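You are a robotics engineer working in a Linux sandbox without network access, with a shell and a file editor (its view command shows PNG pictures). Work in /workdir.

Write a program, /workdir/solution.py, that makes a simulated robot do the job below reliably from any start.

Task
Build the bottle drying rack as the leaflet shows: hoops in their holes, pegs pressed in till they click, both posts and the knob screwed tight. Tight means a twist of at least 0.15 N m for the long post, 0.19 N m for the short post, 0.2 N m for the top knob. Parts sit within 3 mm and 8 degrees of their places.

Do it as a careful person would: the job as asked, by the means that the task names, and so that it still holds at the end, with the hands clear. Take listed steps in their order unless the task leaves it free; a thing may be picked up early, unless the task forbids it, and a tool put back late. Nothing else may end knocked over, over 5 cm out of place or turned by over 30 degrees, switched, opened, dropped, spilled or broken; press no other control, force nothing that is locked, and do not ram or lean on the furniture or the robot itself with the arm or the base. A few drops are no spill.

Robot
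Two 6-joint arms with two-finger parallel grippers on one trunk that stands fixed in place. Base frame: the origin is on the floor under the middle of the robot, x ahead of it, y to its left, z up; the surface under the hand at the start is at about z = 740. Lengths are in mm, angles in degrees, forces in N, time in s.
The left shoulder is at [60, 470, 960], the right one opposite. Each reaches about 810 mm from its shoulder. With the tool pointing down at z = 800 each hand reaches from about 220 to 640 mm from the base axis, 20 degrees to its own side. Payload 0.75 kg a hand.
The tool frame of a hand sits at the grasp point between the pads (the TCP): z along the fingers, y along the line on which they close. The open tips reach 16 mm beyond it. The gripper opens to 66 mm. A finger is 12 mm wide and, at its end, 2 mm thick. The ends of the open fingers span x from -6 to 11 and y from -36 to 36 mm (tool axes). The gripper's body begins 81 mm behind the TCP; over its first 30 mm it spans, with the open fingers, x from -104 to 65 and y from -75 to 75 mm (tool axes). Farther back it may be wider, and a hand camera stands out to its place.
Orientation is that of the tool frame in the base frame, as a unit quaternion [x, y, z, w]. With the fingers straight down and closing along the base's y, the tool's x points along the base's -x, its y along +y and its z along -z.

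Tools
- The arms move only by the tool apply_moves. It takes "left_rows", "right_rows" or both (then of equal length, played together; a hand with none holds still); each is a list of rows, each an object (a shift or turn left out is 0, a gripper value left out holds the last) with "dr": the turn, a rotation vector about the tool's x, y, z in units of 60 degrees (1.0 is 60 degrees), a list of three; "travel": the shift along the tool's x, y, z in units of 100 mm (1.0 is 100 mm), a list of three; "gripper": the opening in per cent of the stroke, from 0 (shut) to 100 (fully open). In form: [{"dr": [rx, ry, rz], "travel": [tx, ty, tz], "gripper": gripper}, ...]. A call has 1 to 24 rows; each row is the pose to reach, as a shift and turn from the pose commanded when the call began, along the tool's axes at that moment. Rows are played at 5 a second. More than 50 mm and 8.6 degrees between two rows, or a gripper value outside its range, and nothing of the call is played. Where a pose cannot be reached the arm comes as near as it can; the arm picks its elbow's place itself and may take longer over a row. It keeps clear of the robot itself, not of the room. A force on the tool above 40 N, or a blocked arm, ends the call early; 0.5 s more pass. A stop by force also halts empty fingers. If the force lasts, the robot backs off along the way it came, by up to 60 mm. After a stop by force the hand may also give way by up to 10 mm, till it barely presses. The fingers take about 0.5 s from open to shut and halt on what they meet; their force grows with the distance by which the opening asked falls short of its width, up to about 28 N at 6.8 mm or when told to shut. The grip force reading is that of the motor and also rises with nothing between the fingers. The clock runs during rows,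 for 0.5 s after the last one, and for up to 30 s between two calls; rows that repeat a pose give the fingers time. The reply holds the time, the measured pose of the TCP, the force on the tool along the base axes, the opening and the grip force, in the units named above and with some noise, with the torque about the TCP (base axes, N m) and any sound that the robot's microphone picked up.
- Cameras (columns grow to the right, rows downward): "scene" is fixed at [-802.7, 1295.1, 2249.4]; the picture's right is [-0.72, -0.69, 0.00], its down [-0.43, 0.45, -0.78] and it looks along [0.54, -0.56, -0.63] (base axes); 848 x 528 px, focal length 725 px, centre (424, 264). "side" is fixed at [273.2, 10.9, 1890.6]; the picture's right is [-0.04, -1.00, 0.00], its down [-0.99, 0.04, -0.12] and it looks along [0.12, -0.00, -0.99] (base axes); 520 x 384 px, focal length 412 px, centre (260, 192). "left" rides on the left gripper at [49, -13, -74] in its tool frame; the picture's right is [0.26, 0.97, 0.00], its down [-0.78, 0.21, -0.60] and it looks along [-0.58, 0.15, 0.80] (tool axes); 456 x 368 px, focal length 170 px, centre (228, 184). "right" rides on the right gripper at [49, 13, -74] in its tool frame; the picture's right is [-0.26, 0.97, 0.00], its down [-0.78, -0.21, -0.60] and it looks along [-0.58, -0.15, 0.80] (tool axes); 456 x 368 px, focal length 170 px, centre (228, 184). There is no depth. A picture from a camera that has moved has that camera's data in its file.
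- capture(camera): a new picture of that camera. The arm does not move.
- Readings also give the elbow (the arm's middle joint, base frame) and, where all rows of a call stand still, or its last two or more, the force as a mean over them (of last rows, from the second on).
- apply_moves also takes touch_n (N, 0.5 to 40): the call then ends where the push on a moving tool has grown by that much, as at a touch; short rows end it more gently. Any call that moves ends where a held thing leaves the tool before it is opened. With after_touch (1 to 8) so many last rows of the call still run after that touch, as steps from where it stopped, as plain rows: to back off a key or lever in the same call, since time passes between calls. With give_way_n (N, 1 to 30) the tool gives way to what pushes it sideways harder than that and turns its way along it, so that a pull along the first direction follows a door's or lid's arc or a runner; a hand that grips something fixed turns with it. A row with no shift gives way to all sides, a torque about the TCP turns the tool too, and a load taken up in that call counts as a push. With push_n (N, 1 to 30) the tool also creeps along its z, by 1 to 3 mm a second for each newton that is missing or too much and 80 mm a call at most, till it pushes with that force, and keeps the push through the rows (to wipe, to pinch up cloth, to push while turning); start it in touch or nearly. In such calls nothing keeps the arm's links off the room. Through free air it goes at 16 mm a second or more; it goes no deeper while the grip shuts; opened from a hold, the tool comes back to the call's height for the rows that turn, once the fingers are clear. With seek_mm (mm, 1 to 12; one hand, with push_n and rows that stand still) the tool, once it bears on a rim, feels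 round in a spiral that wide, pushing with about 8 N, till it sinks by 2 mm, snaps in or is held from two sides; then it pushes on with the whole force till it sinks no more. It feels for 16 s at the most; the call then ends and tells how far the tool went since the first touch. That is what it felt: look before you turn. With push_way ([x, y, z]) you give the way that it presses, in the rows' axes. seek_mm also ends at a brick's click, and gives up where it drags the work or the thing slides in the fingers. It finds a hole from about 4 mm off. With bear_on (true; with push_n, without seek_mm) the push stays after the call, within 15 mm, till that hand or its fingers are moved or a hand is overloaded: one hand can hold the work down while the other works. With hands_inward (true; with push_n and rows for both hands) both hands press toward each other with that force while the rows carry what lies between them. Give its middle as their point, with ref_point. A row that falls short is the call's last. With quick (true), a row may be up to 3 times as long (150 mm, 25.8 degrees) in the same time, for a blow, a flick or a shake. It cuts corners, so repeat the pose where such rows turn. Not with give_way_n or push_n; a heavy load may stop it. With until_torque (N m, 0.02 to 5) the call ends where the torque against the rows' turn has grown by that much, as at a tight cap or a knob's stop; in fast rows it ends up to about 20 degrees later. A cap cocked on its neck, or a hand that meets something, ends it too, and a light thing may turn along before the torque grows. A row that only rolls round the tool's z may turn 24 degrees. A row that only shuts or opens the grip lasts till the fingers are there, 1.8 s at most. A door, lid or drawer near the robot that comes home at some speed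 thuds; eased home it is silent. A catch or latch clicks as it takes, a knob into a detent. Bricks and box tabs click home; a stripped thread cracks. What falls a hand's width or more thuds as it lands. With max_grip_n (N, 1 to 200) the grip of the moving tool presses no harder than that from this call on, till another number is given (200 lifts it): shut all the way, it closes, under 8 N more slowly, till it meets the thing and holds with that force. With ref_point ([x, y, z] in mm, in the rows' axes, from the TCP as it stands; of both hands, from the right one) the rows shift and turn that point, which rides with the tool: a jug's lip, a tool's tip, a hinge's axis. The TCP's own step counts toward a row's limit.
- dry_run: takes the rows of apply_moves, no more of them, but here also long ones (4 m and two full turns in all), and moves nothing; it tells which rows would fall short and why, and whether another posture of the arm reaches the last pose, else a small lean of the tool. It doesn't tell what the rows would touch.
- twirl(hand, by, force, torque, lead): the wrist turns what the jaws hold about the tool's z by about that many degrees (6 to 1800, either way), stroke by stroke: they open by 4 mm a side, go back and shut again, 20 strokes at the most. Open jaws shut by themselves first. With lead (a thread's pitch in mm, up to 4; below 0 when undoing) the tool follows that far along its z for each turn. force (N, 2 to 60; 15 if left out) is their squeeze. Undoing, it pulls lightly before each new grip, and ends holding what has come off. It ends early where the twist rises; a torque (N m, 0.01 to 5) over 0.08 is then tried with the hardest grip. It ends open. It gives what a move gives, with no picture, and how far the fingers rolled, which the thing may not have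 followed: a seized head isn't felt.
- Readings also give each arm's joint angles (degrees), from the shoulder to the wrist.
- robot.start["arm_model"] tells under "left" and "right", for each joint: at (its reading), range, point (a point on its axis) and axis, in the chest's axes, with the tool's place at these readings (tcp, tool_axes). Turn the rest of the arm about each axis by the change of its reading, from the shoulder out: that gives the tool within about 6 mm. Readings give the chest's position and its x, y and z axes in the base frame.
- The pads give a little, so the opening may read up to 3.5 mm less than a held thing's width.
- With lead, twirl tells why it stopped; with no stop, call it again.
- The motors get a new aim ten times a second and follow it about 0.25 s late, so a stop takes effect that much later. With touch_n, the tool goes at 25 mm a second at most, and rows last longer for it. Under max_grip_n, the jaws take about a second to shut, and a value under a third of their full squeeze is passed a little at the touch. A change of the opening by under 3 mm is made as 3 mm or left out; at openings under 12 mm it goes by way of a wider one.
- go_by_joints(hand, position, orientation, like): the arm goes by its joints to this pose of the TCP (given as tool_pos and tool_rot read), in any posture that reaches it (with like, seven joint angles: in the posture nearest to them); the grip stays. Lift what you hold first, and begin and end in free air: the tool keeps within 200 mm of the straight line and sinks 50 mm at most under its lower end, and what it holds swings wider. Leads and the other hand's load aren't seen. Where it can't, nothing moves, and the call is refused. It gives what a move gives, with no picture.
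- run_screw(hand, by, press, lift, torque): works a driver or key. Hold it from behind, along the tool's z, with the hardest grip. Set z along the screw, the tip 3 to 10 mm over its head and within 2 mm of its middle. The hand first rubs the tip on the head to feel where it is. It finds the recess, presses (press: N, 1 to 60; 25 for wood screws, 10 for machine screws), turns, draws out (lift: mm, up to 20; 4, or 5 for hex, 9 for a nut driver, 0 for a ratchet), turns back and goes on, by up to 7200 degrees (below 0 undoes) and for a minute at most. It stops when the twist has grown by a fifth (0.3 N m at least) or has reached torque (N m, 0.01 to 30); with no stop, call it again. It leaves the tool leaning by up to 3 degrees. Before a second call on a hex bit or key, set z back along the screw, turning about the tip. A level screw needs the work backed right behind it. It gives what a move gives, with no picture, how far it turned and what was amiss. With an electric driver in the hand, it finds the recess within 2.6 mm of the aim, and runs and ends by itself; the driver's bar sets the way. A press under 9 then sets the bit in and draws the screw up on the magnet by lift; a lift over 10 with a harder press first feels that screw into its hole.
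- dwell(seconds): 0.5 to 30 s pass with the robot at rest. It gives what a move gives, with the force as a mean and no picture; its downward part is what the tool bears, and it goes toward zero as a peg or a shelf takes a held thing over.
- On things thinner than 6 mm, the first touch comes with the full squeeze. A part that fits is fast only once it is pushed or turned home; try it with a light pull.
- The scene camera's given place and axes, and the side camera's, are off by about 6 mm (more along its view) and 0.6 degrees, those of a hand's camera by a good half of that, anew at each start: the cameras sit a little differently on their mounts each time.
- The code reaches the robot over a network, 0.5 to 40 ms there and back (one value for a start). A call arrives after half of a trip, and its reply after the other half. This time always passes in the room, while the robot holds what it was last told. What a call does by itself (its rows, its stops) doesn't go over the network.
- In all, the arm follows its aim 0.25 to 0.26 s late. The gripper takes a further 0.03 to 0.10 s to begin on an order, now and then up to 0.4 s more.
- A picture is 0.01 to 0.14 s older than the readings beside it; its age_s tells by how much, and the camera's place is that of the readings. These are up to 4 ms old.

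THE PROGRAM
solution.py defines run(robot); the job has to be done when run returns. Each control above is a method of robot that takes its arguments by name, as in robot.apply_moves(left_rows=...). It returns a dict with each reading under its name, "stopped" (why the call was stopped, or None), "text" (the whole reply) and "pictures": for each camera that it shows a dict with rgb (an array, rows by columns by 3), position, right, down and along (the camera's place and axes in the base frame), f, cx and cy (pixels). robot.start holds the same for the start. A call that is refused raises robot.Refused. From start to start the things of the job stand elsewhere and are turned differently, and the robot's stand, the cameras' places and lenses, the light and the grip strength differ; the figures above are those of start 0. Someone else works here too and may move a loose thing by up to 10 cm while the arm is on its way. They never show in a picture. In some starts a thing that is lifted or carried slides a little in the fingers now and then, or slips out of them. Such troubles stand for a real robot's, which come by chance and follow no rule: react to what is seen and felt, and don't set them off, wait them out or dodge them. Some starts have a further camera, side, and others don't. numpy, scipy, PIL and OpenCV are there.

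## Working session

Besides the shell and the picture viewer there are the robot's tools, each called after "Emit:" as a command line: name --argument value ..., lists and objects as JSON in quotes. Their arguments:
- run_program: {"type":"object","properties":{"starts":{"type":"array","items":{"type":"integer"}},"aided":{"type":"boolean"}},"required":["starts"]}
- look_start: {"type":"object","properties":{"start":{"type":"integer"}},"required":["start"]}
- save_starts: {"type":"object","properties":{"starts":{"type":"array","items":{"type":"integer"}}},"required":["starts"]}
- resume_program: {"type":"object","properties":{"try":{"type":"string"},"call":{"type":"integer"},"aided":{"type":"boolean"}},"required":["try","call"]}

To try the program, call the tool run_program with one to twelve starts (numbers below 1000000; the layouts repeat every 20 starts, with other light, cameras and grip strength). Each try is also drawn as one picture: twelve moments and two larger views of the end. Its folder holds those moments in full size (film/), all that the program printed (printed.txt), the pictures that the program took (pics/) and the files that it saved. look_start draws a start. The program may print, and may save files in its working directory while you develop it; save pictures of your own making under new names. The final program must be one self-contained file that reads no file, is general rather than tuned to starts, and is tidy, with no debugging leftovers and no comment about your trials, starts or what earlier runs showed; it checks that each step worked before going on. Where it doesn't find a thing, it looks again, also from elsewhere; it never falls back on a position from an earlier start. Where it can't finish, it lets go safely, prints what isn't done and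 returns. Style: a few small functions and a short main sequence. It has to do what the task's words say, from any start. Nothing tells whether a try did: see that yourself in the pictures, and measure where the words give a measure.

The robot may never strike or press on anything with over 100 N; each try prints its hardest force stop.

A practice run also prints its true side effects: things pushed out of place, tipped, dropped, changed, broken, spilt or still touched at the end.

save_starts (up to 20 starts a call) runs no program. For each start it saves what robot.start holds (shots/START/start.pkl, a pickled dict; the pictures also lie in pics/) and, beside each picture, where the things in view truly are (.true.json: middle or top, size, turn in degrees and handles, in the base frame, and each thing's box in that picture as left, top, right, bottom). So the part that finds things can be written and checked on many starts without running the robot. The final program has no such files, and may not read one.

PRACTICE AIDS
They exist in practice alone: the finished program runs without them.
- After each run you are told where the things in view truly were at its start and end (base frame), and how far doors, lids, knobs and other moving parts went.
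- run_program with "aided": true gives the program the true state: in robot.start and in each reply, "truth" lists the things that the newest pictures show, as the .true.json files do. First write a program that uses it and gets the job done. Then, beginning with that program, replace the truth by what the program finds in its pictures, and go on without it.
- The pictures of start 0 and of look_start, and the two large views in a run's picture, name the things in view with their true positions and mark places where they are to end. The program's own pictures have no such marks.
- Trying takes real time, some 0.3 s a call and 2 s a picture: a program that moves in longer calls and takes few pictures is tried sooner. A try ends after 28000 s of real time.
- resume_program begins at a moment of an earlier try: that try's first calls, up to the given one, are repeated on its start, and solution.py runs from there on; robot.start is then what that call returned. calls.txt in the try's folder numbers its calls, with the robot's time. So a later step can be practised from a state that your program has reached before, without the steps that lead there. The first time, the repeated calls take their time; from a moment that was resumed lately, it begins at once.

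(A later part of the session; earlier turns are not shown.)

```bash
cd /workdir && cat src/35_search* src/40_arm* src/45_calibration* src/50_world*
```

```text
GRID = 3.0
ALIKE = {"grey": ["white"], "paper": ["white"], "glossy teal": ["teal", "green"]}


def probes(shape):
    """Points that should show the shape's colours, with their weights."""
    found = []
    for points, colour in shape:
        middle = (points.min(0) + points.max(0)) / 2
        if colour in FLAT:
            for spot in block(*[np.linspace(-1, 1, 4)] * 2, [0]):
                edge, rim = middle * (1, 1, 0) + spot * (points - middle).max(0), np.trunc(spot)
                found.append((edge - 10 * rim + (0, 0, middle[2]), colour, 0.5))
                found += [(edge + 10 * rim, "wood", 0.3)] * int(rim.any())
        elif colour != "steel":
            axis = np.linalg.svd(points - middle, full_matrices=False)[2][0]
            count = int(((points - middle) @ axis).max() / 12)
            found += [(middle + axis * 10 * i, colour, 1.0) for i in range(-count, count + 1)]
    return found


def layer(views, colour, height, xs, ys, slack):
    """Seen from above: how well each place at that height has the colour, in all views."""
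    places = np.stack(np.broadcast_arrays(xs[None], ys[:, None], height), axis=2)
    total, count = 0.02, 0.1
    for picture, free in views:
        seen = carry(inv(picture.pose), places)
        pixels = picture.pixels(seen)
        inside = (abs(pixels - picture.centre) < picture.centre).all(2) & (seen[..., 2] > 40)
        weight = inside * sample(free, pixels) * ramp(norm(seen, axis=2), 900, 300)
        total, count = total + weight * sample(picture.tint(colour), pixels), count + weight
    wide = 2 * int(slack / GRID) + 1
    view = (total / count).astype(np.float32)
    if colour in ("grey", "orange"):
        view = cv2.morphologyEx(view, cv2.MORPH_TOPHAT, np.ones((17, 17)))
    return cv2.GaussianBlur(cv2.dilate(view, np.ones((wide, wide))), (0, 0), 0.7 + slack / GRID / 2)


def search(pictures, shape, stance, yaws, area, known=(), slack=0.0, count=3):
    """The poses in the area (x, x, y, y) at which the shape's colours fit best, best first.

    Where known things of a like colour cover the pictures, these do not count.
    """
    alike = {"paper", *(colour for _, colour in shape), *ALIKE.get(shape[0][1], ())}
    known = [Thing(t.name, [piece for piece in t.shape if piece[1] in alike], t.pose) for t in known]
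    views = [(picture, np.float32(paint(picture, known)[0] < 0)) for picture in pictures]
    marks = [(carry(stance, point), colour, weight) for point, colour, weight in probes(shape)]
    border = int(max(norm(mark[0][:2]) for mark in marks) / GRID) + 2
    xs, ys = (np.arange(low - border * GRID, high + border * GRID, GRID) for low, high in (area[:2], area[2:]))
    rows, columns = len(ys) - 2 * border, len(xs) - 2 * border
    layers, scores = {}, np.zeros((len(yaws), rows, columns), np.float32)
    for point, colour, weight in marks:
        key = colour, 4 * round(point[2] / 4)
        if key not in layers:
            layers[key] = layer(views, *key, xs, ys, slack)
        for score, yaw in zip(scores, yaws):
            x, y = np.round(carry(turn(z=yaw), point)[:2] / GRID).astype(int) + border
            score += weight * layers[key][y:y + rows, x:x + columns]
    best, found = scores.max(0) / sum(mark[2] for mark in marks), []
    for _ in range(count):
        y, x = np.unravel_index(best.argmax(), best.shape)
        pose = shift(xs[x + border], ys[y + border]) @ turn(z=yaws[scores[:, y, x].argmax()]) @ stance
        found.append((float(best[y, x]), pose))
        cv2.circle(best, (int(x), int(y)), 8, -1, -1)
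    return found


# ------------------------------------------------------------------ arms

UPPER_ARM, FOREARM, HAND = 305.9, 300.0, 199.7
JOINT_RANGE = np.array([(-170, 170), (-88, 81), (24, 160), (-150, 150), (12, 122), (-170, 170)])
JOINT_FRICTION = np.array([0.36, 0.72, 0.47, 0.1, 0.12, 0.38])
JOINT_STIFFNESS = np.array([1.0, 4.3, 4.6, 1.0, 1.6, 0.3])  # N m for each degree
MOUNTS = {"left": (48.5, -13, -73.5, -31.15, -24.0, 72.42),
          "right": (48.5, 13, -73.5, -25.68, -33.35, 100.82)}
STROKE = 66.0
JAW_ROOM = 16.0


class Arm:
    """One arm. Poses given to it and read from it are true ones, once it is calibrated."""

    def __init__(self, robot, name):
        self.robot, self.name = robot, name
        self.side = 1 if name == "left" else -1
        self.shoulder = np.add(robot.start["chest position"], robot.start["arm_model"][name]["point"][1])
        self.offsets = np.zeros(6)
        self.mount = to_pose(MOUNTS[name])
        self.cast = 0.0         # the camera's colour cast
        self.held = self.grasp = self.width = None
        self.snaps = 0
        self.home = shift(300, 440 * self.side, 1030) @ downward(0)
        self.read(robot.start)
        self.command = self.joints + self.sag(self.joints)

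    def forward(self, joints):
        waist, shoulder, elbow, twist, pitch, roll = joints
        return (shift(*self.shoulder) @ turn(z=waist) @ turn(y=shoulder) @ shift(z=UPPER_ARM)
                @ turn(y=elbow) @ shift(z=FOREARM) @ turn(z=twist) @ turn(y=pitch)
                @ shift(z=HAND) @ turn(z=roll))

    def inverse(self, pose):
        wrist = pose[:3, 3] - HAND * pose[:3, 2] - self.shoulder
        bend = (wrist @ wrist - UPPER_ARM ** 2 - FOREARM ** 2) / (2 * UPPER_ARM * FOREARM)
        elbow = np.arccos(np.clip(bend, -1, 1))
        shoulder = (np.arctan2(norm(wrist[:2]), wrist[2])
                    - np.arctan2(FOREARM * np.sin(elbow), UPPER_ARM + FOREARM * np.cos(elbow)))
        arm = [bearing(wrist), np.degrees(shoulder), np.degrees(elbow)]
        hand = (turn(z=arm[0]) @ turn(y=arm[1] + arm[2]))[:3, :3].T @ pose[:3, :3]
        return np.r_[arm, bearing(hand[:, 2]), lean(hand), bearing(hand[2] * [-1, 1, 0])]

    def posture(self, pose):
        """The joint readings at which the hand is truly in a pose."""
        return self.inverse(pose) - self.offsets

    def true_pose(self, joints):
        return self.forward(joints + self.offsets)

    @property
    def pose(self):
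        return self.true_pose(self.joints)

    def camera(self, joints):
        return self.true_pose(joints) @ self.mount

    def reaches(self, pose, margin=0.0):
        joints = self.posture(pose)
        return bool(((joints > JOINT_RANGE[:, 0] + margin) & (joints < JOINT_RANGE[:, 1] - margin)).all())

    def heading(self, point):
        return bearing(np.subtract(point[:2], self.shoulder[:2]))

    def read(self, reply):
        pose = shift(*reply[self.name + "_tool_pos"])
        pose[:3, :3] = Rotation.from_quat(reply[self.name + "_tool_rot"]).as_matrix()
        self.joints = self.inverse(pose)
        self.opening = reply[self.name + "_opening"]
        self.force = np.array(reply[self.name + "_contact_force"])
        self.twist = reply[self.name + "_torque"][2]
        self.reply = reply
        self.snaps += "snap" in str(reply.get("heard"))

    def call(self, control, **arguments):
        try:
            self.read(getattr(self.robot, control)(**arguments))
        except self.robot.Refused as reason:
            raise Trouble(f"the {self.name} arm refused {control}: {reason}")
        return self.reply

    def move(self, steps, gripper=None, **limit):
        """Plays steps (shift and turn from the commanded pose). Returns whether the limit ended them."""
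        rows = [{"travel": (step[:3] / 100).tolist(), "dr": (step[3:] / 60).tolist()} for step in steps]
        if gripper is not None:
            rows[0]["gripper"] = 100 * min(gripper / STROKE, 1)
        stopped = self.call("apply_moves", **{self.name + "_rows": rows}, **limit)["stopped"]
        self.command = self.inverse(self.forward(self.command) @ to_pose(steps[-1]))
        if stopped:
            self.command = self.joints + self.sag(self.joints)
            if not limit:
                raise Trouble(f"the {self.name} arm {stopped}")
        return bool(stopped)

    @staticmethod
    def sag(joints):
        """How far the command has to lead each joint to bear the arm's weight."""
        upper, fore, hand = np.sin(np.radians(np.cumsum(joints[[1, 2, 4]])))
        return -np.array([0, 1.1 * upper + 0.5 * fore, 0.55 * fore + 0.2 * hand, 0, 0.4 * hand, 0])

    def lead(self):
        """The part of the command's lead that friction accounts for."""
        return np.clip(self.command - self.joints - self.sag(self.joints), -JOINT_FRICTION, JOINT_FRICTION)

    def play(self, poses, gripper=None, force=0.0):
        """Aims at the poses in turn, leading each joint by its sag, its friction and a push downward."""
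        joints, lead = self.joints, self.lead()
        levers = [self.pose[2, 3] - self.true_pose(joints + step)[2, 3] for step in np.eye(6)]
        push = force * np.degrees(levers) / 1000 / JOINT_STIFFNESS
        for first in range(0, len(poses), 24):
            origin, steps = inv(self.forward(self.command)), []
            for target in map(self.posture, poses[first:first + 24]):
                moving = abs(target - joints) > 0.06
                lead = np.where(moving, np.sign(target - joints) * JOINT_FRICTION, lead)
                joints = np.where(moving, target, joints)
                steps.append(to_six(origin @ self.forward(joints + self.sag(joints) + lead + push)))
            self.move(steps, gripper)

    def run(self, poses, gripper=None):
        """Goes through poses in free air and eases to a halt."""
        poses = [self.pose, *poses]
        poses[-1:] = [between(poses[-2], poses[-1], share) for share in (.65, .93, 1, 1)]
        self.play(poses[1:], gripper)
        self.command = self.joints + self.sag(self.joints) + self.lead()

    def glide(self, goal, pace=30.0, gripper=None):
        self.run(line(self.pose, goal, pace), gripper)

    def settle(self, goal, within=1.5):
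        """Goes to a pose, and again while the TCP, or the foot of what it holds, is off it."""
        point = inv(self.grasp)[:, 3] if self.held else (0, 0, 0, 1)
        for _ in range(5):
            self.glide(goal, pace=6)
            if norm((self.pose - goal)[:3] @ point * (1, 1, 0.4)) < within:
                break

    def push(self, goal):
        """Aims slowly at a pose. What is in the way is pressed with about 1.3 N for each mm."""
        self.play(line(self.pose, goal, 2.5) + [goal])

    def press(self, over, force):
        """Presses straight down with a force, keeping right over or under a pose."""
        self.play([shift(z=self.pose[2, 3] - over[2, 3] - 1) @ over] * 3, force=force)

    def relax(self):
        """Stops pressing."""
        self.play([self.pose] * 2)

    def roll(self, angle, pace=23.0, **limit):
        steps = np.linspace(0, [0, 0, 0, 0, 0, angle], int(abs(angle) / pace) + 2)[1:]
        return self.move(steps, **limit)

    def grip(self, opening):
        self.move(np.zeros((3, 6)), opening)

    def holds(self, width):
        return abs(self.opening + 1 - width) < 3

    def look(self):
        return Picture(self.robot.capture(camera=self.name)["pictures"][self.name], self)


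# ------------------------------------------------------------------ calibration

def view_pose(arm, target, height, roll=0.0, tilt=0.0):
    """A pose that high over the target, from which the camera sees it clear of the fingers."""
    for tilt in np.arange(tilt, 50, 5):
        distance = height / np.cos(np.radians(tilt))
        pose = shift(*target) @ downward(arm.heading(target), tilt, roll) @ shift(distance / 12, 0, -distance)
        if arm.reaches(pose, margin=10):
            return pose
    raise Trouble(f"the {arm.name} arm cannot look at {np.round(target)}")


def sight_fingers(arm, pictures):
    """Finds the camera's place on the hand from the fingers, which all pictures share."""
    blend = Picture({**pictures[0].data, "rgb": np.mean([picture.rgb for picture in pictures], axis=0)}, arm)
    blend.pose, blend.blind = arm.mount, np.zeros_like(blend.blind)
    pieces = [(piece, "black") for piece in finger_pieces(pictures[0].opening)]
    tips, roots = Thing("tips", pieces[:2], np.eye(4)), Thing("roots", pieces[2:], np.eye(4))
    quality = fit([blend], [tips, roots], {}, [tips], (16, 12, 8, 5, 3, 2, 2), (4, 4, 8, .5, .5, .5))
    if quality[tips][0] < 0.6:
        raise Trouble(f"the {arm.name} camera does not show the fingers")
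    arm.mount = blend.pose
    return blend, np.concatenate([piece for piece, _ in tips.shape])


def sight_base(picture, base):
    """Finds the base in one picture and poses the camera to agree. Returns where it seems to be."""
    for _, pose in search([picture], base.shape, shift(z=TABLE), np.arange(0, 360, 4),
                          (250, 720, -300, 300), slack=6, count=2):
        seen, trial = Thing(base.name, base.shape, pose), copy.copy(picture)
        share, length = fit([trial], [seen], {}, [seen], (12, 10, 8, 5, 3, 2, 2), (20, 20, 20, 4, 4, 4))[seen]
        if share > 0.7 and length > 180:
            base.pose = pose if base.pose is None else base.pose
            picture.pose = base.pose @ inv(pose) @ trial.pose
            return pose[:3, 3]
    return None


def gather_views(arm, base):
    """Pictures of the base from all sorts of postures."""
    views, target = [], None
    guesses = itertools.cycle([(450, 30), (520, 60), (400, -40), (500, -80)])
    postures = [(300, 0, 0), (210, 60, 0), (280, 100, 10), (200, 15, 30), (210, -50, 0), (280, -90, 0)]
    for height, roll, tilt in postures * 2:
        if target is None:
            height, (x, y) = 300, next(guesses) * np.array([1, arm.side])
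        else:
            x, y = min(target[0], 520), target[1]
        arm.glide(view_pose(arm, (x, y, TABLE), height, -arm.side * roll, tilt))
        picture = arm.look()
        seen = sight_base(picture, base)
        if seen is not None:
            views.append(picture)
            target = seen
        if len(views) == len(postures):
            break
    if len(views) < 4:
        raise Trouble(f"the {arm.name} camera does not find the rack base")
    return views


def solve_offsets(views, fingers, scene):
    """Fits the joints' offsets and the cameras' mounts to views that agree with the scene."""
    marks = np.array([carry(thing.pose, points.mean(0)) for thing in scene for points, _ in thing.shape[:13]])
    sightings = []
    for view in views:
        seen = carry(inv(view.pose), marks)
        near = (abs(view.pixels(seen) - view.centre) < view.centre).all(1) & (norm(seen, axis=1) < 650)
        sightings.append((view, marks[near], view.pixels(seen[near])))

    def misses(guess):
        move = shift(*guess[:2]) @ turn(z=guess[2])
        found = [guess[:3] / 100]
        for (arm, (blend, tips)), own in zip(fingers.items(), guess[3:].reshape(-1, 12)):
            arm.offsets, arm.mount = own[:6], blend.pose @ to_pose(own[6:])
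            found += [own / np.repeat([3, 3, 3, 0.6], 3),
                      blend.pixels(carry(inv(arm.mount), tips)) - blend.project(tips)]
        for view, points, pixels in sightings:
            found.append(view.pixels(carry(inv(view.arm.camera(view.joints)) @ move, points)) - pixels)
        return np.concatenate([part.ravel() for part in found])

    best = least_squares(misses, np.zeros(3 + 12 * len(fingers)), loss="soft_l1", f_scale=0.7).x
    quality = np.median(abs(misses(best)))
    for thing in scene:
        thing.pose = shift(*best[:2]) @ turn(z=best[2]) @ thing.pose
    return quality


# ------------------------------------------------------------------ what is on the table

class Part(Thing):
    """A part of the rack. Its origin is at its foot, its seat is its pose on the base."""

    def __init__(self, name, shape, period, grips, rest, rise=0.0):
        super().__init__(name, shape)
        self.period = period  # it looks the same after such a turn about its axis
        self.grips = grips    # where it can be held: (height over its foot, heading, thickness)
        self.rest = rest      # its axis' height when it lies on its side
        self.rise = rise      # what it adds to the tower's height
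        self.middle = np.array([0, 0, HUB / 2 if period == 90 else max(grips)[0] * 0.6])
        self.girth = max(norm(points[:, :2], axis=1).max() for points, _ in shape)
        self.seat = None

    def width(self, grasp):
        """Its thickness between the fingers."""
        return min(self.grips, key=lambda grip: abs(wrap(bearing(grasp[:, 1]) - 90 - grip[1], 180)))[2]


class Bench:
    """The arms and all that is known of the table."""

    def __init__(self, robot):
        self.arms = self.right, self.left = Arm(robot, "right"), Arm(robot, "left")
        self.base, self.leaflet = Thing("rack base", base_shape()), Thing("leaflet", leaflet_shape())
        self.mat, self.insert = Thing("mat", tray_shape(*MAT_HALF)), Thing("insert", tray_shape(*INSERT_HALF))
        self.hoops = [Part("hoop", hoop_shape(), 180, [(75, 90, 11), (45, 0, 56.6)], 4.5) for _ in HOOP_SLOTS]
        self.pegs = {colour: [Part(f"{colour} peg", peg_shape(colour), 10, grips, 7.5) for _ in range(3)]
                     for colour, grips in (("orange", [(77, 0, 12)]), ("green", [(95, 0, 12), (132, 0, 12)]))}
        self.posts = [Part(name, post_shape(name), 10, [(top - 8, 0, 26)], 13, top)
                      for name, top in POST_BODY.items()]
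        self.crowns = [Part(f"{colour} crown", crown_shape(colour), 90, [(18.5, 0, 31)], None, HUB)
                       for colour in CROWN_ARM]
        self.knob = Part("top knob", knob_shape(), 10, [(26, 0, 32)], 16)
        self.parts = [*self.hoops, *self.pegs["orange"], *self.pegs["green"], *self.crowns, self.knob, *self.posts]
        self.area = None

    def loose(self):
        return [part for part in self.parts if part.seat is None and all(arm.held is not part for arm in self.arms)]

    def arm_for(self, part):
        return self.right if part in (*self.posts, *self.crowns, self.knob) else self.left

    def half(self, arm):
        """The part of the table that an arm searches, as (x, x, y, y)."""
        near, _, right, left = self.area
        return (near, 780, -100, left) if arm is self.left else (near, 780, right, 100)

    def scene(self, *without):
        """All loose things that have been found, with those in a hand put in place."""
        for arm in self.arms:
            if arm.held:
                arm.held.pose = arm.pose @ inv(arm.grasp)
        things = [self.base, self.leaflet, self.mat, self.insert, *self.parts]
        return [thing for thing in things if thing.pose is not None and thing not in without]

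    def attach(self, part, seat):
        """Counts a part as a piece of the base from now on."""
        part.seat, part.pose = seat, None
        self.base.skin = np.r_[self.base.skin, carry(seat, part.skin)]
        self.base.shape += [(carry(seat, points), colour) for points, colour in part.shape]

    def tower_seat(self):
        """The seat of the tower's next part."""
        return shift(*STUD, FLOOR + sum(part.rise for part in self.parts if part.seat is not None))

    def ground(self, point):
        """The height of the surface at a point."""
        tower = self.base.pose @ self.tower_seat()
        if norm(tower[:2, 3] - point[:2]) < 13:
            return tower[2, 3]
        for thing, half, top in ((self.base, BASE_HALF, FLOOR), (self.mat, MAT_HALF, 5), (self.insert, INSERT_HALF, 5)):
            if thing.pose is not None and (abs(carry(inv(thing.pose), point)[:2]) < half).all():
                return TABLE + top
        return TABLE

    def obstacles(self, *without, over=TABLE):
        points = np.concatenate([carry(thing.pose, thing.skin) for thing in self.scene(*without)])
        return cKDTree(points[points[:, 2] > over + 5], balanced_tree=False)


def gap(obstacles, poses, points, enough=20.0):
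    """How near these points of the tool frame come to the obstacles in any of the poses."""
    moved = np.concatenate([carry(pose, points) for pose in poses])
    moved = moved[moved[:, 2] < obstacles.maxes[2] + enough]
    return obstacles.query(moved, distance_upper_bound=enough)[0].min(initial=enough)


def stances(part, floor):
    """The ways a part may stand or lie, each with the turns to try and its look-alikes."""
    yield shift(z=floor), np.arange(0, part.period, 10 if part.period == 10 else 6), [np.eye(4)]
    if part.rest:
        middle = part.middle[2]
        ends = [np.eye(4), shift(z=2 * middle) @ turn(y=180)]
        yield shift(-middle, 0, floor + part.rest) @ turn(y=90), np.arange(0, 360, 8), ends


def locate(bench, part, pictures, area, floor=TABLE + 3):
    """Searches the pictures for a part, standing or lying. Returns whether it is there."""
    scene, best, part.pose = bench.scene(part), (0.0, None), None
    for stance, yaws, variants in stances(part, floor):
        for score, pose in search(pictures, part.shape, stance, yaws, area, scene):
            for variant in variants if score > 0.35 else ():
                part.pose = shift(z=bench.ground(carry(pose, part.middle)) - floor) @ pose @ variant
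                trials = [copy.copy(picture) for picture in pictures]
                share, length = fit(trials, scene + [part], about(part, RESTING), (), (6, 5, 4, 3, 2, 2))[part]
                best = max(best, (share * ramp(length, 20, 60) * score ** 0.5, part.pose), key=lambda b: b[0])
        if best[0] > 0.7:
            break
    part.quality = best[0]
    part.pose = best[1] if best[0] > 0.5 else None
    return part.pose is not None


def locate_base(bench, pictures):
    """Fits the base where it is thought to be or, failing that, where the pictures show it."""
    def poses():
        yield base.pose
        for _, pose in search(pictures, base_shape(), shift(z=TABLE), np.arange(0, 360, 4), (250, 720, -350, 350), slack=6):
            yield pose

    base, before = bench.base, bench.base.pose
    for base.pose in poses():
        trials = [copy.copy(picture) for picture in pictures]
        share, length = fit(trials, bench.scene(), about(base, ON_TABLE), (), (14, 10, 8, 5, 3, 2, 2), STEADY)[base]
        if share > 0.6 and length > 180:
            return
    base.pose = before
    raise Moved(base)


def table_area(pictures):
    """The table top's extent as (x, x, y, y)."""
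    xs, ys = np.arange(120, 800, 4.0), np.arange(-800, 800, 4.0)
    wood = layer([(picture, np.float32(~picture.blind)) for picture in pictures], "wood", TABLE, xs, ys, 0)
    wood = cv2.morphologyEx(np.uint8(wood > 0.8), cv2.MORPH_OPEN, np.ones((3, 3)))
    _, _, boxes, _ = cv2.connectedComponentsWithStats(wood)
    x, y, wide, long, _ = max(boxes[1:], key=lambda box: box[4])
    return xs[x], xs[x + wide - 1], ys[y], ys[y + long - 1]


def place_fixtures(bench, pictures):
    """Finds the leaflet and the two trays, and the tray's tint in each camera."""
    foot = [(block((0, 100), (-210, 210), (0, 1)), "paper")]
    bench.leaflet.pose = search(pictures, foot, shift(z=TABLE), np.arange(-40, 40, 2), (520, 820, -300, 300),
                                [bench.base])[0][1]
    for arm, tray, area in ((bench.left, bench.insert, (300, 600, 120, 540)),
                            (bench.right, bench.mat, (300, 600, -580, -200))):
        own = [picture for picture in pictures if picture.arm is arm]
        tray.pose = search(own, tray.shape, shift(z=TABLE), np.arange(0, 180, 3), area, [bench.base])[0][1]
        fit(own, bench.scene(), about(tray, ON_TABLE), [bench.base], (8, 5, 3))
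        inside = [picture.blueness()[paint(picture, [tray])[0] == 0] for picture in own]
        arm.cast = float(np.median(np.concatenate(inside)))
```

```bash
cd /workdir && cat src/60_handling* src/62_survey*
```

```text
# ------------------------------------------------------------------ moving among things

CLEAR = 35.0  # how far the hand stands back from a grip
IN_HAND = (2.5, .5, 2, .7, 4, .7)
SLIPS = [shift(x, 0, z) @ turn(y=angle) for z in (0, 6, 12) for x in (0, 4, -4) for angle in (0, 8, -8, 18, -18)]


def load_skin(arm, opening):
    """The surface of the hand and of what it holds, in the tool frame."""
    held = [carry(inv(arm.grasp), arm.held.skin)] if arm.held else []
    return np.concatenate([hand_skin(opening), *held])


def swing(arm, start, goal):
    """Poses on the way from start to goal by the joints."""
    first, last = arm.posture(start), arm.posture(goal)
    for count in itertools.count(int(abs(last - first).max() / 14) + 1):
        poses = [arm.true_pose(joints) for joints in np.linspace(first, last, count + 1)]
        steps = np.array([to_six(inv(a) @ b) for a, b in zip(poses, poses[1:])])
        if norm(steps[:, :3], axis=1).max() < 32 and norm(steps[:, 3:], axis=1).max() < 6.5:
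            return poses[1:]


def raised(arm, pose, height):
    """The pose lifted to a height, and drawn in or out as far as the arm needs."""
    for reach in sorted(range(-200, 120, 10), key=abs):
        moved = carry(turn(z=arm.heading(pose[:3, 3])), (reach, 0, max(height - pose[2, 3], 0)))
        if arm.reaches(shift(*moved) @ pose, margin=2):
            return shift(*moved) @ pose
    return pose


def travel(bench, arm, goal, gripper=None, low=TABLE):
    """Goes to a pose over the lowest way that keeps clear of everything, the other arm parked."""
    if goal is not arm.home:
        park(bench, bench.left if arm is bench.right else bench.right)
    obstacles, points = bench.obstacles(arm.held), load_skin(arm, max(arm.opening, gripper or 0))[::2]
    start, ways = arm.pose, []

    def room(poses):
        lowest = min(carry(pose, points)[:, 2].min() for pose in poses)
        return min(gap(obstacles, poses, points), lowest - TABLE)

    ends = 0.8 * room([start, goal])
    for height in range(int(max(min(start[2, 3], goal[2, 3]), low)), 1160, 25):
        first, last = raised(arm, start, height), raised(arm, goal, height)
        up, across, down = line(start, first, 20), swing(arm, first, last), line(last, goal, 20)
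        spare = min(room(up + down) - min(ends, 10), room(across) - 16)
        ways.append((spare, up + across + down))
        if spare >= 0:
            break
    spare, poses = max(ways, key=lambda way: way[0])
    if spare < 0 and room(poses) < min(4, ends):
        raise Trouble(f"the {arm.name} arm finds no clear way")
    arm.run(poses, gripper)


def park(bench, arm):
    if norm(arm.pose[:3, 3] - arm.home[:3, 3]) > 30:
        travel(bench, arm, arm.home, low=TABLE + 260)


def glance(bench, arm, thing, earlier=()):
    """Measures a thing in a new picture, which it returns."""
    picture, before = arm.look(), thing.pose
    loose = about(thing, ON_TABLE if thing is bench.base else RESTING)
    if fit([*earlier, picture], bench.scene(), loose, (), (7, 5, 3, 2, 2), STEADY)[thing][0] < 0.45:
        thing.pose = before
        raise Moved(thing)
    return picture


def check_grip(bench, arm, picture):
    """Measures how the held part sits in the fingers, where it may have slid or swung."""
    part, scene, best = arm.held, bench.scene(), (0.3, arm.grasp)
    if not arm.holds(arm.width):
        raise Trouble(f"the {part} has slipped out")
    for slip in SLIPS:
        part.pose = arm.pose @ slip @ inv(arm.grasp)
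        share, _ = fit([copy.copy(picture)], scene, {part: (arm.pose, IN_HAND)}, (), (7, 5, 3, 2, 2), STEADY)[part]
        if share > best[0] + 0.1:
            best = share, inv(part.pose) @ arm.pose
        if share > 0.7:
            break
    arm.grasp = best[1]


# ------------------------------------------------------------------ choosing grips

@functools.cache
def grasps(part, tilts):
    """The hand's poses in a part's axes, each with a cost, the cheapest first."""
    found, own = [], cKDTree(part.skin)
    for (rank, (hold, heading, width)), tilt, flip in itertools.product(enumerate(part.grips), tilts, (0, 180)):
        for back in (0, 5, 10, 13, 16, 18) if tilt > 25 and part.rest else [0]:
            grasp = shift(z=hold) @ downward(heading, tilt, flip) @ shift(-2.5 * (part.period == 90), 0, -back)
            if gap(own, [grasp], hand_skin(width + JAW_ROOM), 3) > 2.5:
                found.append(((min(tilt, 45) / 15) ** 1.5 + flip / 180 + back / 5 + 2 * rank + width / 10, grasp))
    return sorted(found, key=lambda option: option[0])


def turned(part, pose):
    """All the poses in which the part looks as it does in this one."""
    return [pose @ turn(z=angle) for angle in range(0, 360, max(part.period, 15))]


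def awkwardness(arm, hand):
    _, _, elbow, twist, pitch, roll = arm.posture(hand)
    return abs(twist) / 40 + abs(roll) / 120 + 3 * ramp(pitch, 35, 12) + 3 * ramp(elbow, 45, 24)


def surroundings(bench, part, pose):
    """The obstacles round a part that rests in a pose, and the height of the surface under it."""
    ground = bench.ground(carry(pose, part.middle))
    return bench.obstacles(part, over=ground), ground


def best_turn(arm, part, pose, grasp, room):
    """The cost and the turn of a resting part for which the hand gets to it best."""
    obstacles, ground = room
    points, options, best = hand_skin(part.width(grasp) + JAW_ROOM), [], (np.inf, None)
    for variant in turned(part, pose):
        hand = variant @ grasp
        if (arm.reaches(hand, 4) and (points @ hand[2, :3]).min() + hand[2, 3] > ground + 1.5
                and arm.reaches(hand @ shift(z=-CLEAR), 1) and arm.reaches(shift(z=CLEAR) @ hand, 1)):
            options.append((awkwardness(arm, hand), variant))
    for cost, variant in sorted(options, key=lambda option: option[0]):
        if cost < best[0]:
            clear = gap(obstacles, [variant @ grasp @ shift(z=-back) for back in (0, 25, 50)], points, 14)
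            if clear > 4 and cost + (14 - clear) / 2 < best[0]:
                best = cost + (14 - clear) / 2, variant
    return best


def plan(bench, arm, part, start, goals, tilts):
    """How to take a part from start to the first goal that works: (start, grasp, goal) or None."""
    here = surroundings(bench, part, start)
    grips = [(cost, grasp, functools.cache(functools.partial(best_turn, arm, part, start, grasp, here)))
             for cost, grasp in grasps(part, tilts)]
    for goal in goals:
        best, there = (np.inf, None), surroundings(bench, part, goal)
        for cost, grasp, take in grips:
            if cost < best[0] and cost + take()[0] < best[0]:
                effort, end = best_turn(arm, part, goal, grasp, there)
                if cost + take()[0] + effort < best[0]:
                    best = cost + take()[0] + effort, (take()[1], grasp, end)
        if best[1]:
            return best[1]
    return None


# ------------------------------------------------------------------ taking and putting

def approach(bench, arm, thing, grasp, opening):
    """Brings the open fingers round a thing, measuring it on the way."""
    travel(bench, arm, thing.pose @ grasp @ shift(z=-CLEAR), opening)
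    first = glance(bench, arm, thing)
    arm.glide(thing.pose @ grasp @ shift(z=-20), pace=10)
    glance(bench, arm, thing, [first])
    arm.settle(thing.pose @ grasp, within=2)


def pick(bench, arm, part, grasp):
    approach(bench, arm, part, grasp, part.width(grasp) + JAW_ROOM)
    if lean(part.pose) > 45:
        arm.push(shift(z=-2) @ part.pose @ grasp)
    arm.grip(0)
    if not arm.holds(part.width(grasp)):
        raise Moved(part)
    along_pads = to_six(inv(part.pose @ grasp) @ arm.pose) * (1, 0, 1, 0, 1, 0)
    arm.held, arm.grasp, arm.width = part, grasp @ to_pose(along_pads), part.width(grasp)
    arm.glide(shift(z=25) @ arm.pose, pace=7)


def let_go(arm):
    """Stops pressing, opens the fingers and draws them back."""
    arm.relax()
    if arm.held:
        arm.held.pose, arm.held = arm.pose @ inv(arm.grasp), None
    arm.grip(arm.opening + JAW_ROOM + 1)
    arm.glide(arm.pose @ shift(z=-CLEAR), pace=10)


def free_spots(bench, arm, part):
    """Poses in which a part can stand clear of everything near an arm, the best first."""
    tray = bench.mat if arm is bench.right else bench.insert
    others, spots = cKDTree(bench.obstacles(part, bench.mat, bench.insert).data[:, :2]), []
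    for spot in block(np.arange(bench.area[0] + 70, 600, 20), tray.place[1] + arm.side * np.arange(-60, 240, 20), [0]):
        grounds = {bench.ground(spot + corner) for corner in block((-35, 35), (-35, 35), [0])}
        room = others.query(spot[:2])[0]
        flaws = (len(grounds) > 1) + max(45 + part.girth - room, 0) / 10
        cost = 200 * flaws + abs(norm(spot[:2] - arm.shoulder[:2]) - 440) / 3 - min(room, 110)
        spots.append((cost, spot + max(grounds) * UP))
    chosen = []
    for _, spot in sorted(spots, key=lambda option: option[0]):
        if all(norm(spot - other) > 50 for other in chosen):
            chosen.append(spot)
    return [shift(*spot) for spot in chosen[:5]]


def put_down(bench, arm, pose):
    travel(bench, arm, shift(z=25) @ pose @ arm.grasp)
    check_grip(bench, arm, arm.look())
    arm.settle(shift(z=6) @ pose @ arm.grasp, within=3)
    arm.push(shift(z=-4) @ pose @ arm.grasp)
    let_go(arm)


def lay_down(bench, arm):
    """Lowers the held part, as it hangs under the hand, on to a free spot."""
    spot = free_spots(bench, arm, arm.held)[0]
    hand = spot @ downward(arm.heading(spot[:, 3])) @ shift(z=-load_skin(arm, arm.opening)[:, 2].max())
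    put_down(bench, arm, hand @ inv(arm.grasp))


def bring_near(bench, part):
    """Stands a part near its arm or, if that cannot be done at once, lays it there."""
    arm = bench.arm_for(part)
    if arm is bench.left and lean(part.pose) < 45:
        return False
    spots = free_spots(bench, arm, part)
    lying = [spot @ turn(z=arm.heading(spot[:, 3]) + 180 + angle) @ shift(-part.middle[2], 0, part.rest) @ turn(y=90)
             for angle in (0, 45, -45, 90, -90, 135, -135) for spot in spots[:2] if part.rest]
    for goals, tilts in ((spots * (arm is bench.right), range(0, 75, 8)), (lying, range(50, 155, 10))):
        way = plan(bench, arm, part, part.pose, goals, tilts)
        if way:
            part.pose, grasp, goal = way
            pick(bench, arm, part, grasp)
            put_down(bench, arm, goal)
            return True
    return False


def clear_way(bench):
    """Takes loose parts away from between the trays, where the base has to move."""
    for part in bench.loose():
        if part.pose is not None and bench.arm_for(part) is bench.right and part.place[1] > bench.mat.place[1] + 110:
            bring_near(bench, part)


# ------------------------------------------------------------------ looking round
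# Views are (x, y) looked at, the hand's height and its roll.

SWEEPS = {"right": [(580, -60, 260, 0), (400, -150, 260, 60), (560, -230, 260, -20),
                    (380, -330, 250, 0), (560, -430, 260, -40), (430, -520, 280, -90)],
          "left": [(430, 200, 290, -50), (450, 280, 290, 0), (420, 400, 290, 60)]}
MIDDLE = [(360, 0, 270, -40), (500, 60, 270, 0), (340, 160, 270, 30)]
ELSEWHERE = [(0, 0, 0, 0), (-50, 40, 10, 35), (30, -50, 20, -35)]


def sweep(arm, views):
    pictures = []
    for x, y, height, roll in views:
        arm.glide(view_pose(arm, (x, y, TABLE), height, roll))
        pictures.append(arm.look())
    arm.glide(arm.home)
    return pictures


def locate_parts(bench, pictures):
    """Finds each loose part: on its arm's side, on the other side or on top of the tower."""
    place_fixtures(bench, pictures)
    x, y, top = (bench.base.pose @ bench.tower_seat())[:3, 3]
    for part in bench.loose():
        part.pose = None
    for part in bench.loose():
        arms = sorted(bench.arms, key=lambda arm: arm is not bench.arm_for(part))
        places = [(arm, bench.half(arm), TABLE + 3) for arm in arms]
        places.insert(1, (arms[0], (x - 12, x + 12, y - 12, y + 12), top))
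        for arm, area, floor in places:
            if locate(bench, part, [picture for picture in pictures if picture.arm is arm], area, floor):
                break


def survey(bench):
    """Calibrates both arms on the base and finds everything on the table."""
    views, pictures, fingers, bench.base.pose = [], [], {}, None
    for arm in bench.arms:
        arm.offsets, arm.mount = np.zeros(6), to_pose(MOUNTS[arm.name])
        arm.glide(arm.home, gripper=STROKE)
    for arm in bench.arms:
        own = gather_views(arm, bench.base)
        views += own
        own += sweep(arm, SWEEPS[arm.name])
        fingers[arm] = sight_fingers(arm, own)
        pictures += own
    if solve_offsets(views, fingers, [bench.base]) > 0.5:
        raise Trouble("the views of the base do not agree")
    for picture in pictures:
        picture.place()
    bench.area = table_area(pictures)
    locate_parts(bench, pictures)


def look_round(bench, attempt):
    """Finds everything anew, each time from other places."""
    pictures = []
    for arm, views in ((bench.right, SWEEPS["right"]), (bench.left, MIDDLE + SWEEPS["left"])):
        arm.grip(STROKE)
        pictures += sweep(arm, np.add(views, ELSEWHERE[attempt % len(ELSEWHERE)]))
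    locate_base(bench, pictures)
    locate_parts(bench, pictures)


def count_parts(bench):
    for part in bench.loose():
        if part.pose is None:
            raise Trouble(f"no {part} is to be seen")
```

```bash
cd /workdir && cat src/65_base* src/70_steps* src/80_main*
```

```text
# ------------------------------------------------------------------ drawing the base within reach
# Places on the table are complex numbers here; the base's pose is (centre, facing).

PIVOT = 175.0  # the radius of gyration of the base's friction
CELL = 4.0
HANDLE_ROOM = 32.0


def flat(points):
    points = np.asarray(points, float)
    return points[..., 0] + 1j * points[..., 1]


def overreach(bench, centre, facing):
    """How far the hoops' slots, the pegs' slots and the stud lie beyond easy reach."""
    def distance(arm, place):
        return abs(centre + facing * place - flat(arm.shoulder))

    hoops = [np.minimum(*(distance(bench.left, flat(slot) + tilt) for tilt in (60j, -60j))) - 570
             for slot in HOOP_SLOTS]
    pegs = [distance(bench.left, flat(slot)) - 635 for slots in PEG_SLOTS.values() for slot in slots]
    return np.maximum([np.max(hoops, 0), np.max(pegs, 0), 2 * (distance(bench.right, flat(STUD)) - 525)], 0)


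def free_space(bench):
    """A function that tells how far the base's outline is from other things and the table's edge."""
    taken = np.ones((400, 250), np.uint8)
    taken[:, :int((bench.area[0] - 4) / CELL)] = 0
    for thing in bench.scene(bench.base):
        points = carry(thing.pose, thing.skin)
        cells = np.int32(np.round((points[points[:, 2] < TABLE + 60, :2] + (0, 800)) / CELL))
        if len(cells) and bench.ground(thing.place) < TABLE + FLOOR:
            cv2.fillConvexPoly(taken, cv2.convexHull(cells), 0)
    space = CELL * (cv2.distanceTransform(taken, cv2.DIST_L2, 5) - cv2.distanceTransform(1 - taken, cv2.DIST_L2, 5))
    corners = flat([(1, 1), (-1, 1), (-1, -1), (1, -1)] * np.array(BASE_HALF)) / CELL
    rim = np.concatenate([np.linspace(a, b, int(abs(b - a) / 5), endpoint=False)
                          for a, b in zip(corners, np.roll(corners, 1))])
    table = np.array([np.min([np.roll(space, (-round(at.imag), -round(at.real)), (0, 1)) for at in rim * facing], 0)
                      for facing in np.exp(1j * np.radians(np.arange(0, 180, 2)))])

    def clearance(centre, facing):
        cells = (centre + 800j) / CELL + (.5 + .5j)
        return table[np.int32(np.round(np.angle(facing, True) / 2)) % 90,
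                     np.int32(cells.imag).clip(0, 399), np.int32(cells.real).clip(0, 249)]

    return clearance


def pulled(centre, facing, handle, move):
    """The base's pose after a point of it has been drawn along a straight line."""
    angle = np.angle(facing * handle / move)
    swung = 2 * np.arctan(np.tan(angle / 2) * np.exp(-abs(move * handle) / (PIVOT ** 2 + abs(handle) ** 2)))
    after = facing * np.exp(1j * (swung - angle))
    return centre + move + (facing - after) * handle, after


def free_handles(bench):
    """The empty sockets and the stud or, once all are filled, the sockets of the short pegs."""
    places = [(x, y + 25) for x, y in HOOP_SLOTS[::2]] + [*PEG_SLOTS["orange"], *PEG_SLOTS["green"], STUD]
    seats = [part.seat[:2, 3] for part in bench.parts if part.seat is not None]
    return flat([place for place in places if all(norm(seat - place) > 30 for seat in seats)] or PEG_SLOTS["orange"])


def next_pulls(bench, clearance, centre, facing):
    """All the pulls from these poses: (pose's index, handle, move, effort, centre, facing)."""
    handles = free_handles(bench)[:, None, None]
    moves = np.exp(1j * np.radians(np.arange(0, 360, 15)))[:, None] * np.arange(14, 170, 14)
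    centre, facing = centre[:, None, None, None], facing[:, None, None, None]
    before, start = clearance(centre, facing), centre + facing * handles
    reach = np.min([np.maximum(abs(start - flat(arm.shoulder)), abs(start + moves - flat(arm.shoulder)))
                    for arm in bench.arms], 0)
    centre, facing = pulled(centre, facing, handles, moves)
    room = np.minimum.accumulate(clearance(centre, facing), axis=-1)
    effort = 4 + abs(moves) / 100 + 0.4 * np.maximum(20 - room, 0) + np.maximum(reach - 620, 0) / 10
    chosen = node, handle, way, length = np.nonzero((room >= np.minimum(before - 1, 6)) & (reach < 660))
    return node, handles[handle, 0, 0], moves[way, length], effort[chosen], centre[chosen], facing[chosen]


def best_pulls(bench, needs):
    """Searches the chains of pulls. Returns the first pulls (handle, move) that help, best first."""
    clearance, cheapest = free_space(bench), np.full((40, 80, 36), np.inf)
    centre, facing, effort = flat([bench.base.place]), flat([bench.base.pose[:, 0]]), np.zeros(1)
    now, firsts, found = (needs @ overreach(bench, centre, facing))[0], None, {}
    while len(centre):
        node, handle, move, more, centre, facing = next_pulls(bench, clearance, centre, facing)
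        firsts, effort = np.c_[handle, move] if firsts is None else firsts[node], effort[node] + more
        costs = effort + needs @ overreach(bench, centre, facing)
        order = np.argsort(costs)
        for index in order[:1000]:
            if costs[index] < found.get(tuple(firsts[index]), now):
                found[tuple(firsts[index])] = costs[index]
        cells = np.ravel_multi_index(np.int32([centre.real // 24, centre.imag // 24, np.angle(facing, True) // 10]),
                                     cheapest.shape, mode="wrap")
        keep = order[np.unique(cells[order], return_index=True)[1]]
        keep = keep[effort[keep] + 4 < np.minimum(cheapest.flat[cells[keep]], min(found.values(), default=now))]
        cheapest.flat[cells[keep]] = effort[keep]
        centre, facing, effort, firsts = centre[keep], facing[keep], effort[keep], firsts[keep]
    return sorted(found, key=found.get)


def pull_grip(bench, handle, move):
    """The arm and the pose in the base's axes in which it can best make a pull, or None."""
    base, options = bench.base, []
    spot = shift(handle.real, handle.imag, FLOOR + 7)
    for arm, heading, tilt, flip in itertools.product(bench.arms, range(0, 360, 15),
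                                                      (0, 12, 24, 36), (0, 180)):
        grasp = spot @ downward(heading, tilt, flip) @ shift(-3, 0, -12)
        hand = base.pose @ grasp
        ends = [hand, shift(move.real, move.imag) @ hand]
        if (tilt or not flip) and all(arm.reaches(end, 5) and arm.reaches(end @ shift(z=-CLEAR), 2) for end in ends):
            across = abs(np.sin(np.angle(flat(hand[:, 1]) / move)))
            options.append((max(awkwardness(arm, end) for end in ends) + tilt / 15 + 2 * across, arm, grasp))
    after = pulled(flat(base.place), flat(base.pose[:, 0]), handle, move)[1] / flat(base.pose[:, 0])
    swung = base.pose @ spot @ turn(z=-np.angle(after, True)) @ inv(spot)
    points = carry(base.pose, base.skin[norm(base.skin - spot[:3, 3], axis=1) > 14])
    own, others = cKDTree(points[points[:, 2] > TABLE + RIM + 1]), bench.obstacles(base)
    for _, arm, grasp in sorted(options, key=lambda option: option[0])[:40]:
        hands = [base.pose @ grasp @ shift(z=-back) for back in (0, 25, 50)]
        if (gap(own, hands + [swung @ grasp], hand_skin(HANDLE_ROOM)) > 7 and
                gap(others, [shift(step.real, step.imag) @ hands[0] for step in np.linspace(0, move, 5)],
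                    hand_skin(HANDLE_ROOM)) > 12):
            return arm, grasp
    return None


def view_base(bench, arm, roll=0.0):
    travel(bench, arm, view_pose(arm, bench.base.place, 270, roll))
    locate_base(bench, [arm.look()])


def drag(bench, arm, grasp, move):
    """Takes the base by a socket or the stud and draws it along."""
    base = bench.base
    approach(bench, arm, base, grasp, HANDLE_ROOM)
    arm.grip(0)
    if not 4 < arm.opening < 21:
        raise Moved(base)
    start, handle = arm.pose, flat(carry(grasp, (3, 0, 12)))
    goal = shift(move.real, move.imag) @ start
    arm.play(line(start, goal, 7))
    lag = flat(goal[:, 3] - arm.pose[:, 3])
    arm.play(line(goal, shift(lag.real, lag.imag) @ goal, 7))
    centre, facing = pulled(flat(base.place), flat(base.pose[:, 0]), handle, flat(arm.pose[:, 3] - start[:, 3]))
    base.pose = shift(centre.real, centre.imag, TABLE) @ turn(z=np.angle(facing, True))
    let_go(arm)
    view_base(bench, arm)


def arrange(bench, needs):
    """Draws the base to where the arms reach its hoop slots, peg slots and stud, as far as needed."""
    for pulls in range(16):
        strain = overreach(bench, flat(bench.base.place), flat(bench.base.pose[:, 0]))
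        if not strain[np.array(needs) > 0.5].any() or any(arm.held for arm in bench.arms):
            return
        if pulls == 0:
            clear_way(bench)
        for handle, move in best_pulls(bench, needs)[:30]:
            grip = pull_grip(bench, handle, move)
            if grip:
                drag(bench, *grip, move)
                break
        else:
            return


# ------------------------------------------------------------------ the steps of the leaflet

NUDGES = [(0, 0), (0, 0), (1.4, 0), (-1.4, 0), (0, 1.4), (0, -1.4), (2, 2), (-2, -2), (2, -2), (-2, 2)]
SLANTS = (0, 8, 16, 24, 32, 40, 48, 55)
WRIST = 150.0
THREAD = 6.0  # how high over its seat a post or the knob rests before it is turned
TIGHT = 0.3   # N m


def over(bench, arm, seat, height):
    """The hand's pose in which the held part is that high over its seat."""
    return shift(z=height) @ bench.base.pose @ seat @ arm.grasp


def clearance(bench, arm, seat):
    """How high the held part's foot is over its seat."""
    return (arm.pose @ inv(arm.grasp) - bench.base.pose @ seat)[2, 3]


def next_seat(bench, slots):
    """The free slot that is farthest from the left arm."""
    taken = [part.seat[:2, 3] for part in bench.parts if part.seat is not None]
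    seats = [shift(*slot, FLOOR) for slot in slots if all(norm(place - slot) > 10 for place in taken)]
    return max(seats, key=lambda seat: norm((bench.base.pose @ seat)[:3, 3] - bench.left.shoulder))


def fetch(bench, parts, seat, tilts):
    """Gets one of these like parts in hand. Returns the arm, and the seat turned to suit its grip."""
    arm, goal = bench.arm_for(parts[0]), bench.base.pose @ seat
    if arm.held:
        goal = best_turn(arm, arm.held, goal, arm.grasp, surroundings(bench, arm.held, goal))[1]
        if goal is None:
            raise Trouble(f"the {arm.held} sits badly in the hand")
        return arm, inv(bench.base.pose) @ goal
    count_parts(bench)
    parts = sorted((part for part in parts if part.seat is None),
                   key=lambda part: (lean(part.pose) < 45, -norm(part.place - arm.shoulder)))
    for _ in range(4):
        for part in parts:
            way = plan(bench, arm, part, part.pose, [goal], tilts)
            if way:
                part.pose, grasp, goal = way
                seat = inv(bench.base.pose) @ goal
                pick(bench, arm, part, grasp)
                return arm, seat
        if not bring_near(bench, parts[0]):
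            break
    raise Trouble(f"there is no way to bring the {parts[0]} to its place")


def pecks(bench, arm, seat, mouth, forces):
    """Tries the held part again and again at the mouth of its seat, which lies that high over it.

    Yields at each push how high the part stays. A hoop is measured beside its sockets, as
    its feet do not show against them.
    """
    aside = 20 * (arm.held in bench.hoops) * np.sign(carry(inv(bench.base.pose @ seat), arm.shoulder)[0])
    for nudge in NUDGES:
        travel(bench, arm, over(bench, arm, seat @ shift(aside), mouth + 20))
        check_grip(bench, arm, glance(bench, arm, bench.base))
        arm.glide(over(bench, arm, seat, mouth + 7), pace=6)
        picture = glance(bench, arm, bench.base)
        if not aside:
            check_grip(bench, arm, picture)
        aim = shift(*nudge) @ over(bench, arm, seat, mouth)
        arm.settle(shift(z=3) @ aim, within=1.2)
        arm.push(shift(z=-3) @ aim)
        for force in forces:
            arm.press(aim, force)
            yield clearance(bench, arm, seat)
        arm.glide(shift(z=15) @ arm.pose, pace=6)
    raise Trouble(f"the {arm.held} does not go in")


def lower(bench, arm, seat, mouth, forces):
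    for height in pecks(bench, arm, seat, mouth, forces):
        if height < mouth - 4:
            return


def fasten(bench, arm, seat):
    """Lets go of a part that is fast in its seat."""
    bench.attach(arm.held, seat)
    arm.held = None
    let_go(arm)


def set_on(bench, parts, seat, mouth):
    """Sets a part loosely in its place, lets go and checks that it sits there."""
    arm, seat = fetch(bench, parts, seat, SLANTS)
    part = arm.held
    lower(bench, arm, seat, mouth, (4, 6))
    arm.push(over(bench, arm, seat, -2))
    let_go(arm)
    picture = glance(bench, arm, bench.base)
    part.pose = bench.base.pose @ seat
    share, _ = fit([picture], bench.scene(), about(part, (1, 1, 3, 3, 3, 5)), (), (6, 4, 3, 2, 2), STEADY)[part]
    error = to_six(inv(bench.base.pose @ seat) @ part.pose)
    if share < 0.4 or norm(error[:3]) > 5 or norm(error[3:]) > 7:
        raise Trouble(f"the {part} does not sit in its place")
    bench.attach(part, seat @ turn(*error[3:]))


def set_hoop(bench):
    arrange(bench, (1, .25, .25))
    set_on(bench, bench.hoops, next_seat(bench, HOOP_SLOTS), PIN)


def set_crown(bench, crown):
    arrange(bench, (0, 0, 1))
    set_on(bench, [crown], bench.tower_seat(), STUD_LENGTH)


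def press_peg(bench, colour):
    """Presses a peg into its socket till it clicks."""
    arrange(bench, (0, 1, .7))
    arm, seat = fetch(bench, bench.pegs[colour], next_seat(bench, PEG_SLOTS[colour]), SLANTS)
    snaps = arm.snaps
    lower(bench, arm, seat, PIN, (4, 7, 10))
    for force in range(10, 30, 3):
        arm.press(over(bench, arm, seat, 0), force)
        if arm.snaps > snaps:
            return fasten(bench, arm, seat)
    raise Trouble(f"the {arm.held} does not click")


def start_thread(bench, part):
    """Sets a post or the knob on its stud and turns it till it has sunk on the thread."""
    arrange(bench, (0, 0, 1))
    arm, seat = fetch(bench, [part], bench.tower_seat(), (0,))
    for height in pecks(bench, arm, seat, 13 if part is bench.posts[0] else STUD_LENGTH - HUB, (4,)):
        if height < THREAD + 3:
            arm.roll(-WRIST - arm.joints[5])
            arm.roll(2 * WRIST, until_torque=TIGHT)
            if clearance(bench, arm, seat) < THREAD + 1.5:
                return fasten(bench, arm, seat)
            arm.roll(-WRIST - 15 - arm.joints[5])


def tighten(bench, part):
    """Screws a part down, stroke by stroke, till it resists."""
    arm, (hold, _, width) = bench.right, part.grips[0]
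    for _ in range(7):
        place = carry(bench.base.pose @ part.seat, (0, 0, hold + 1))
        grasp = inv(bench.base.pose) @ shift(*place) @ downward(arm.heading(place))
        travel(bench, arm, bench.base.pose @ grasp @ shift(z=-30), width + JAW_ROOM)
        glance(bench, arm, bench.base)
        arm.roll(-WRIST)
        arm.settle(bench.base.pose @ grasp @ turn(z=-WRIST))
        arm.grip(0)
        if not arm.holds(width):
            raise Moved(part)
        arm.roll(2 * WRIST - 20, until_torque=TIGHT)
        tight = arm.roll(20, pace=4, until_torque=TIGHT) or abs(arm.twist) > 0.25
        let_go(arm)
        arm.roll(-arm.joints[5])
        if tight:
            return
    raise Trouble(f"the {part} does not get tight")


# ------------------------------------------------------------------ the job

ATTEMPTS = 6


def back_off(bench, arm):
    """Gets a hand clear of the work. It keeps what it still holds."""
    if arm.held and arm.holds(arm.width):
        arm.relax()
        arm.glide(raised(arm, arm.pose, arm.pose[2, 3] + 30), pace=7)
    elif arm.held or arm.pose[2, 3] < TABLE + 245:
        let_go(arm)
    park(bench, arm)


def recover(bench, attempt):
    """Takes stock after a mishap. A part in hand gets a second try before it is laid down."""
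    for arm in sorted(bench.arms, key=lambda arm: arm.pose[2, 3]):
        back_off(bench, arm)
    for arm in bench.arms:
        if arm.held:
            view_base(bench, arm, ELSEWHERE[attempt % len(ELSEWHERE)][3])
            if attempt % 3:
                return
            lay_down(bench, arm)
            park(bench, arm)
    look_round(bench, attempt - 1)


def persist(bench, step, *details):
    """Does a step, and does it again after each mishap."""
    for attempt in range(ATTEMPTS):
        try:
            if attempt and bench.area:
                recover(bench, attempt)
            return step(bench, *details)
        except Trouble as trouble:
            print(f"{step.__name__}: {trouble}")
    raise Trouble(f"{step.__name__} failed {ATTEMPTS} times")


def stand_down(bench):
    """Leaves both hands empty and clear of the rack."""
    for arm in bench.arms:
        back_off(bench, arm)
        if arm.held:
            lay_down(bench, arm)
            park(bench, arm)


def build(bench):
    persist(bench, survey)
    persist(bench, count_parts)
    for _ in HOOP_SLOTS:
        persist(bench, set_hoop)
    for colour, slots in PEG_SLOTS.items():
        for _ in slots:
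            persist(bench, press_peg, colour)
    for screw, crown in zip([*bench.posts, bench.knob], [*bench.crowns, None]):
        persist(bench, start_thread, screw)
        persist(bench, tighten, screw)
        if crown:
            persist(bench, set_crown, crown)


def run(robot):
    bench = Bench(robot)
    try:
        build(bench)
    except Trouble as trouble:
        print(f"Not done: {trouble}. Not in place: {[part for part in bench.parts if part.seat is None]}")
    stand_down(bench)
```

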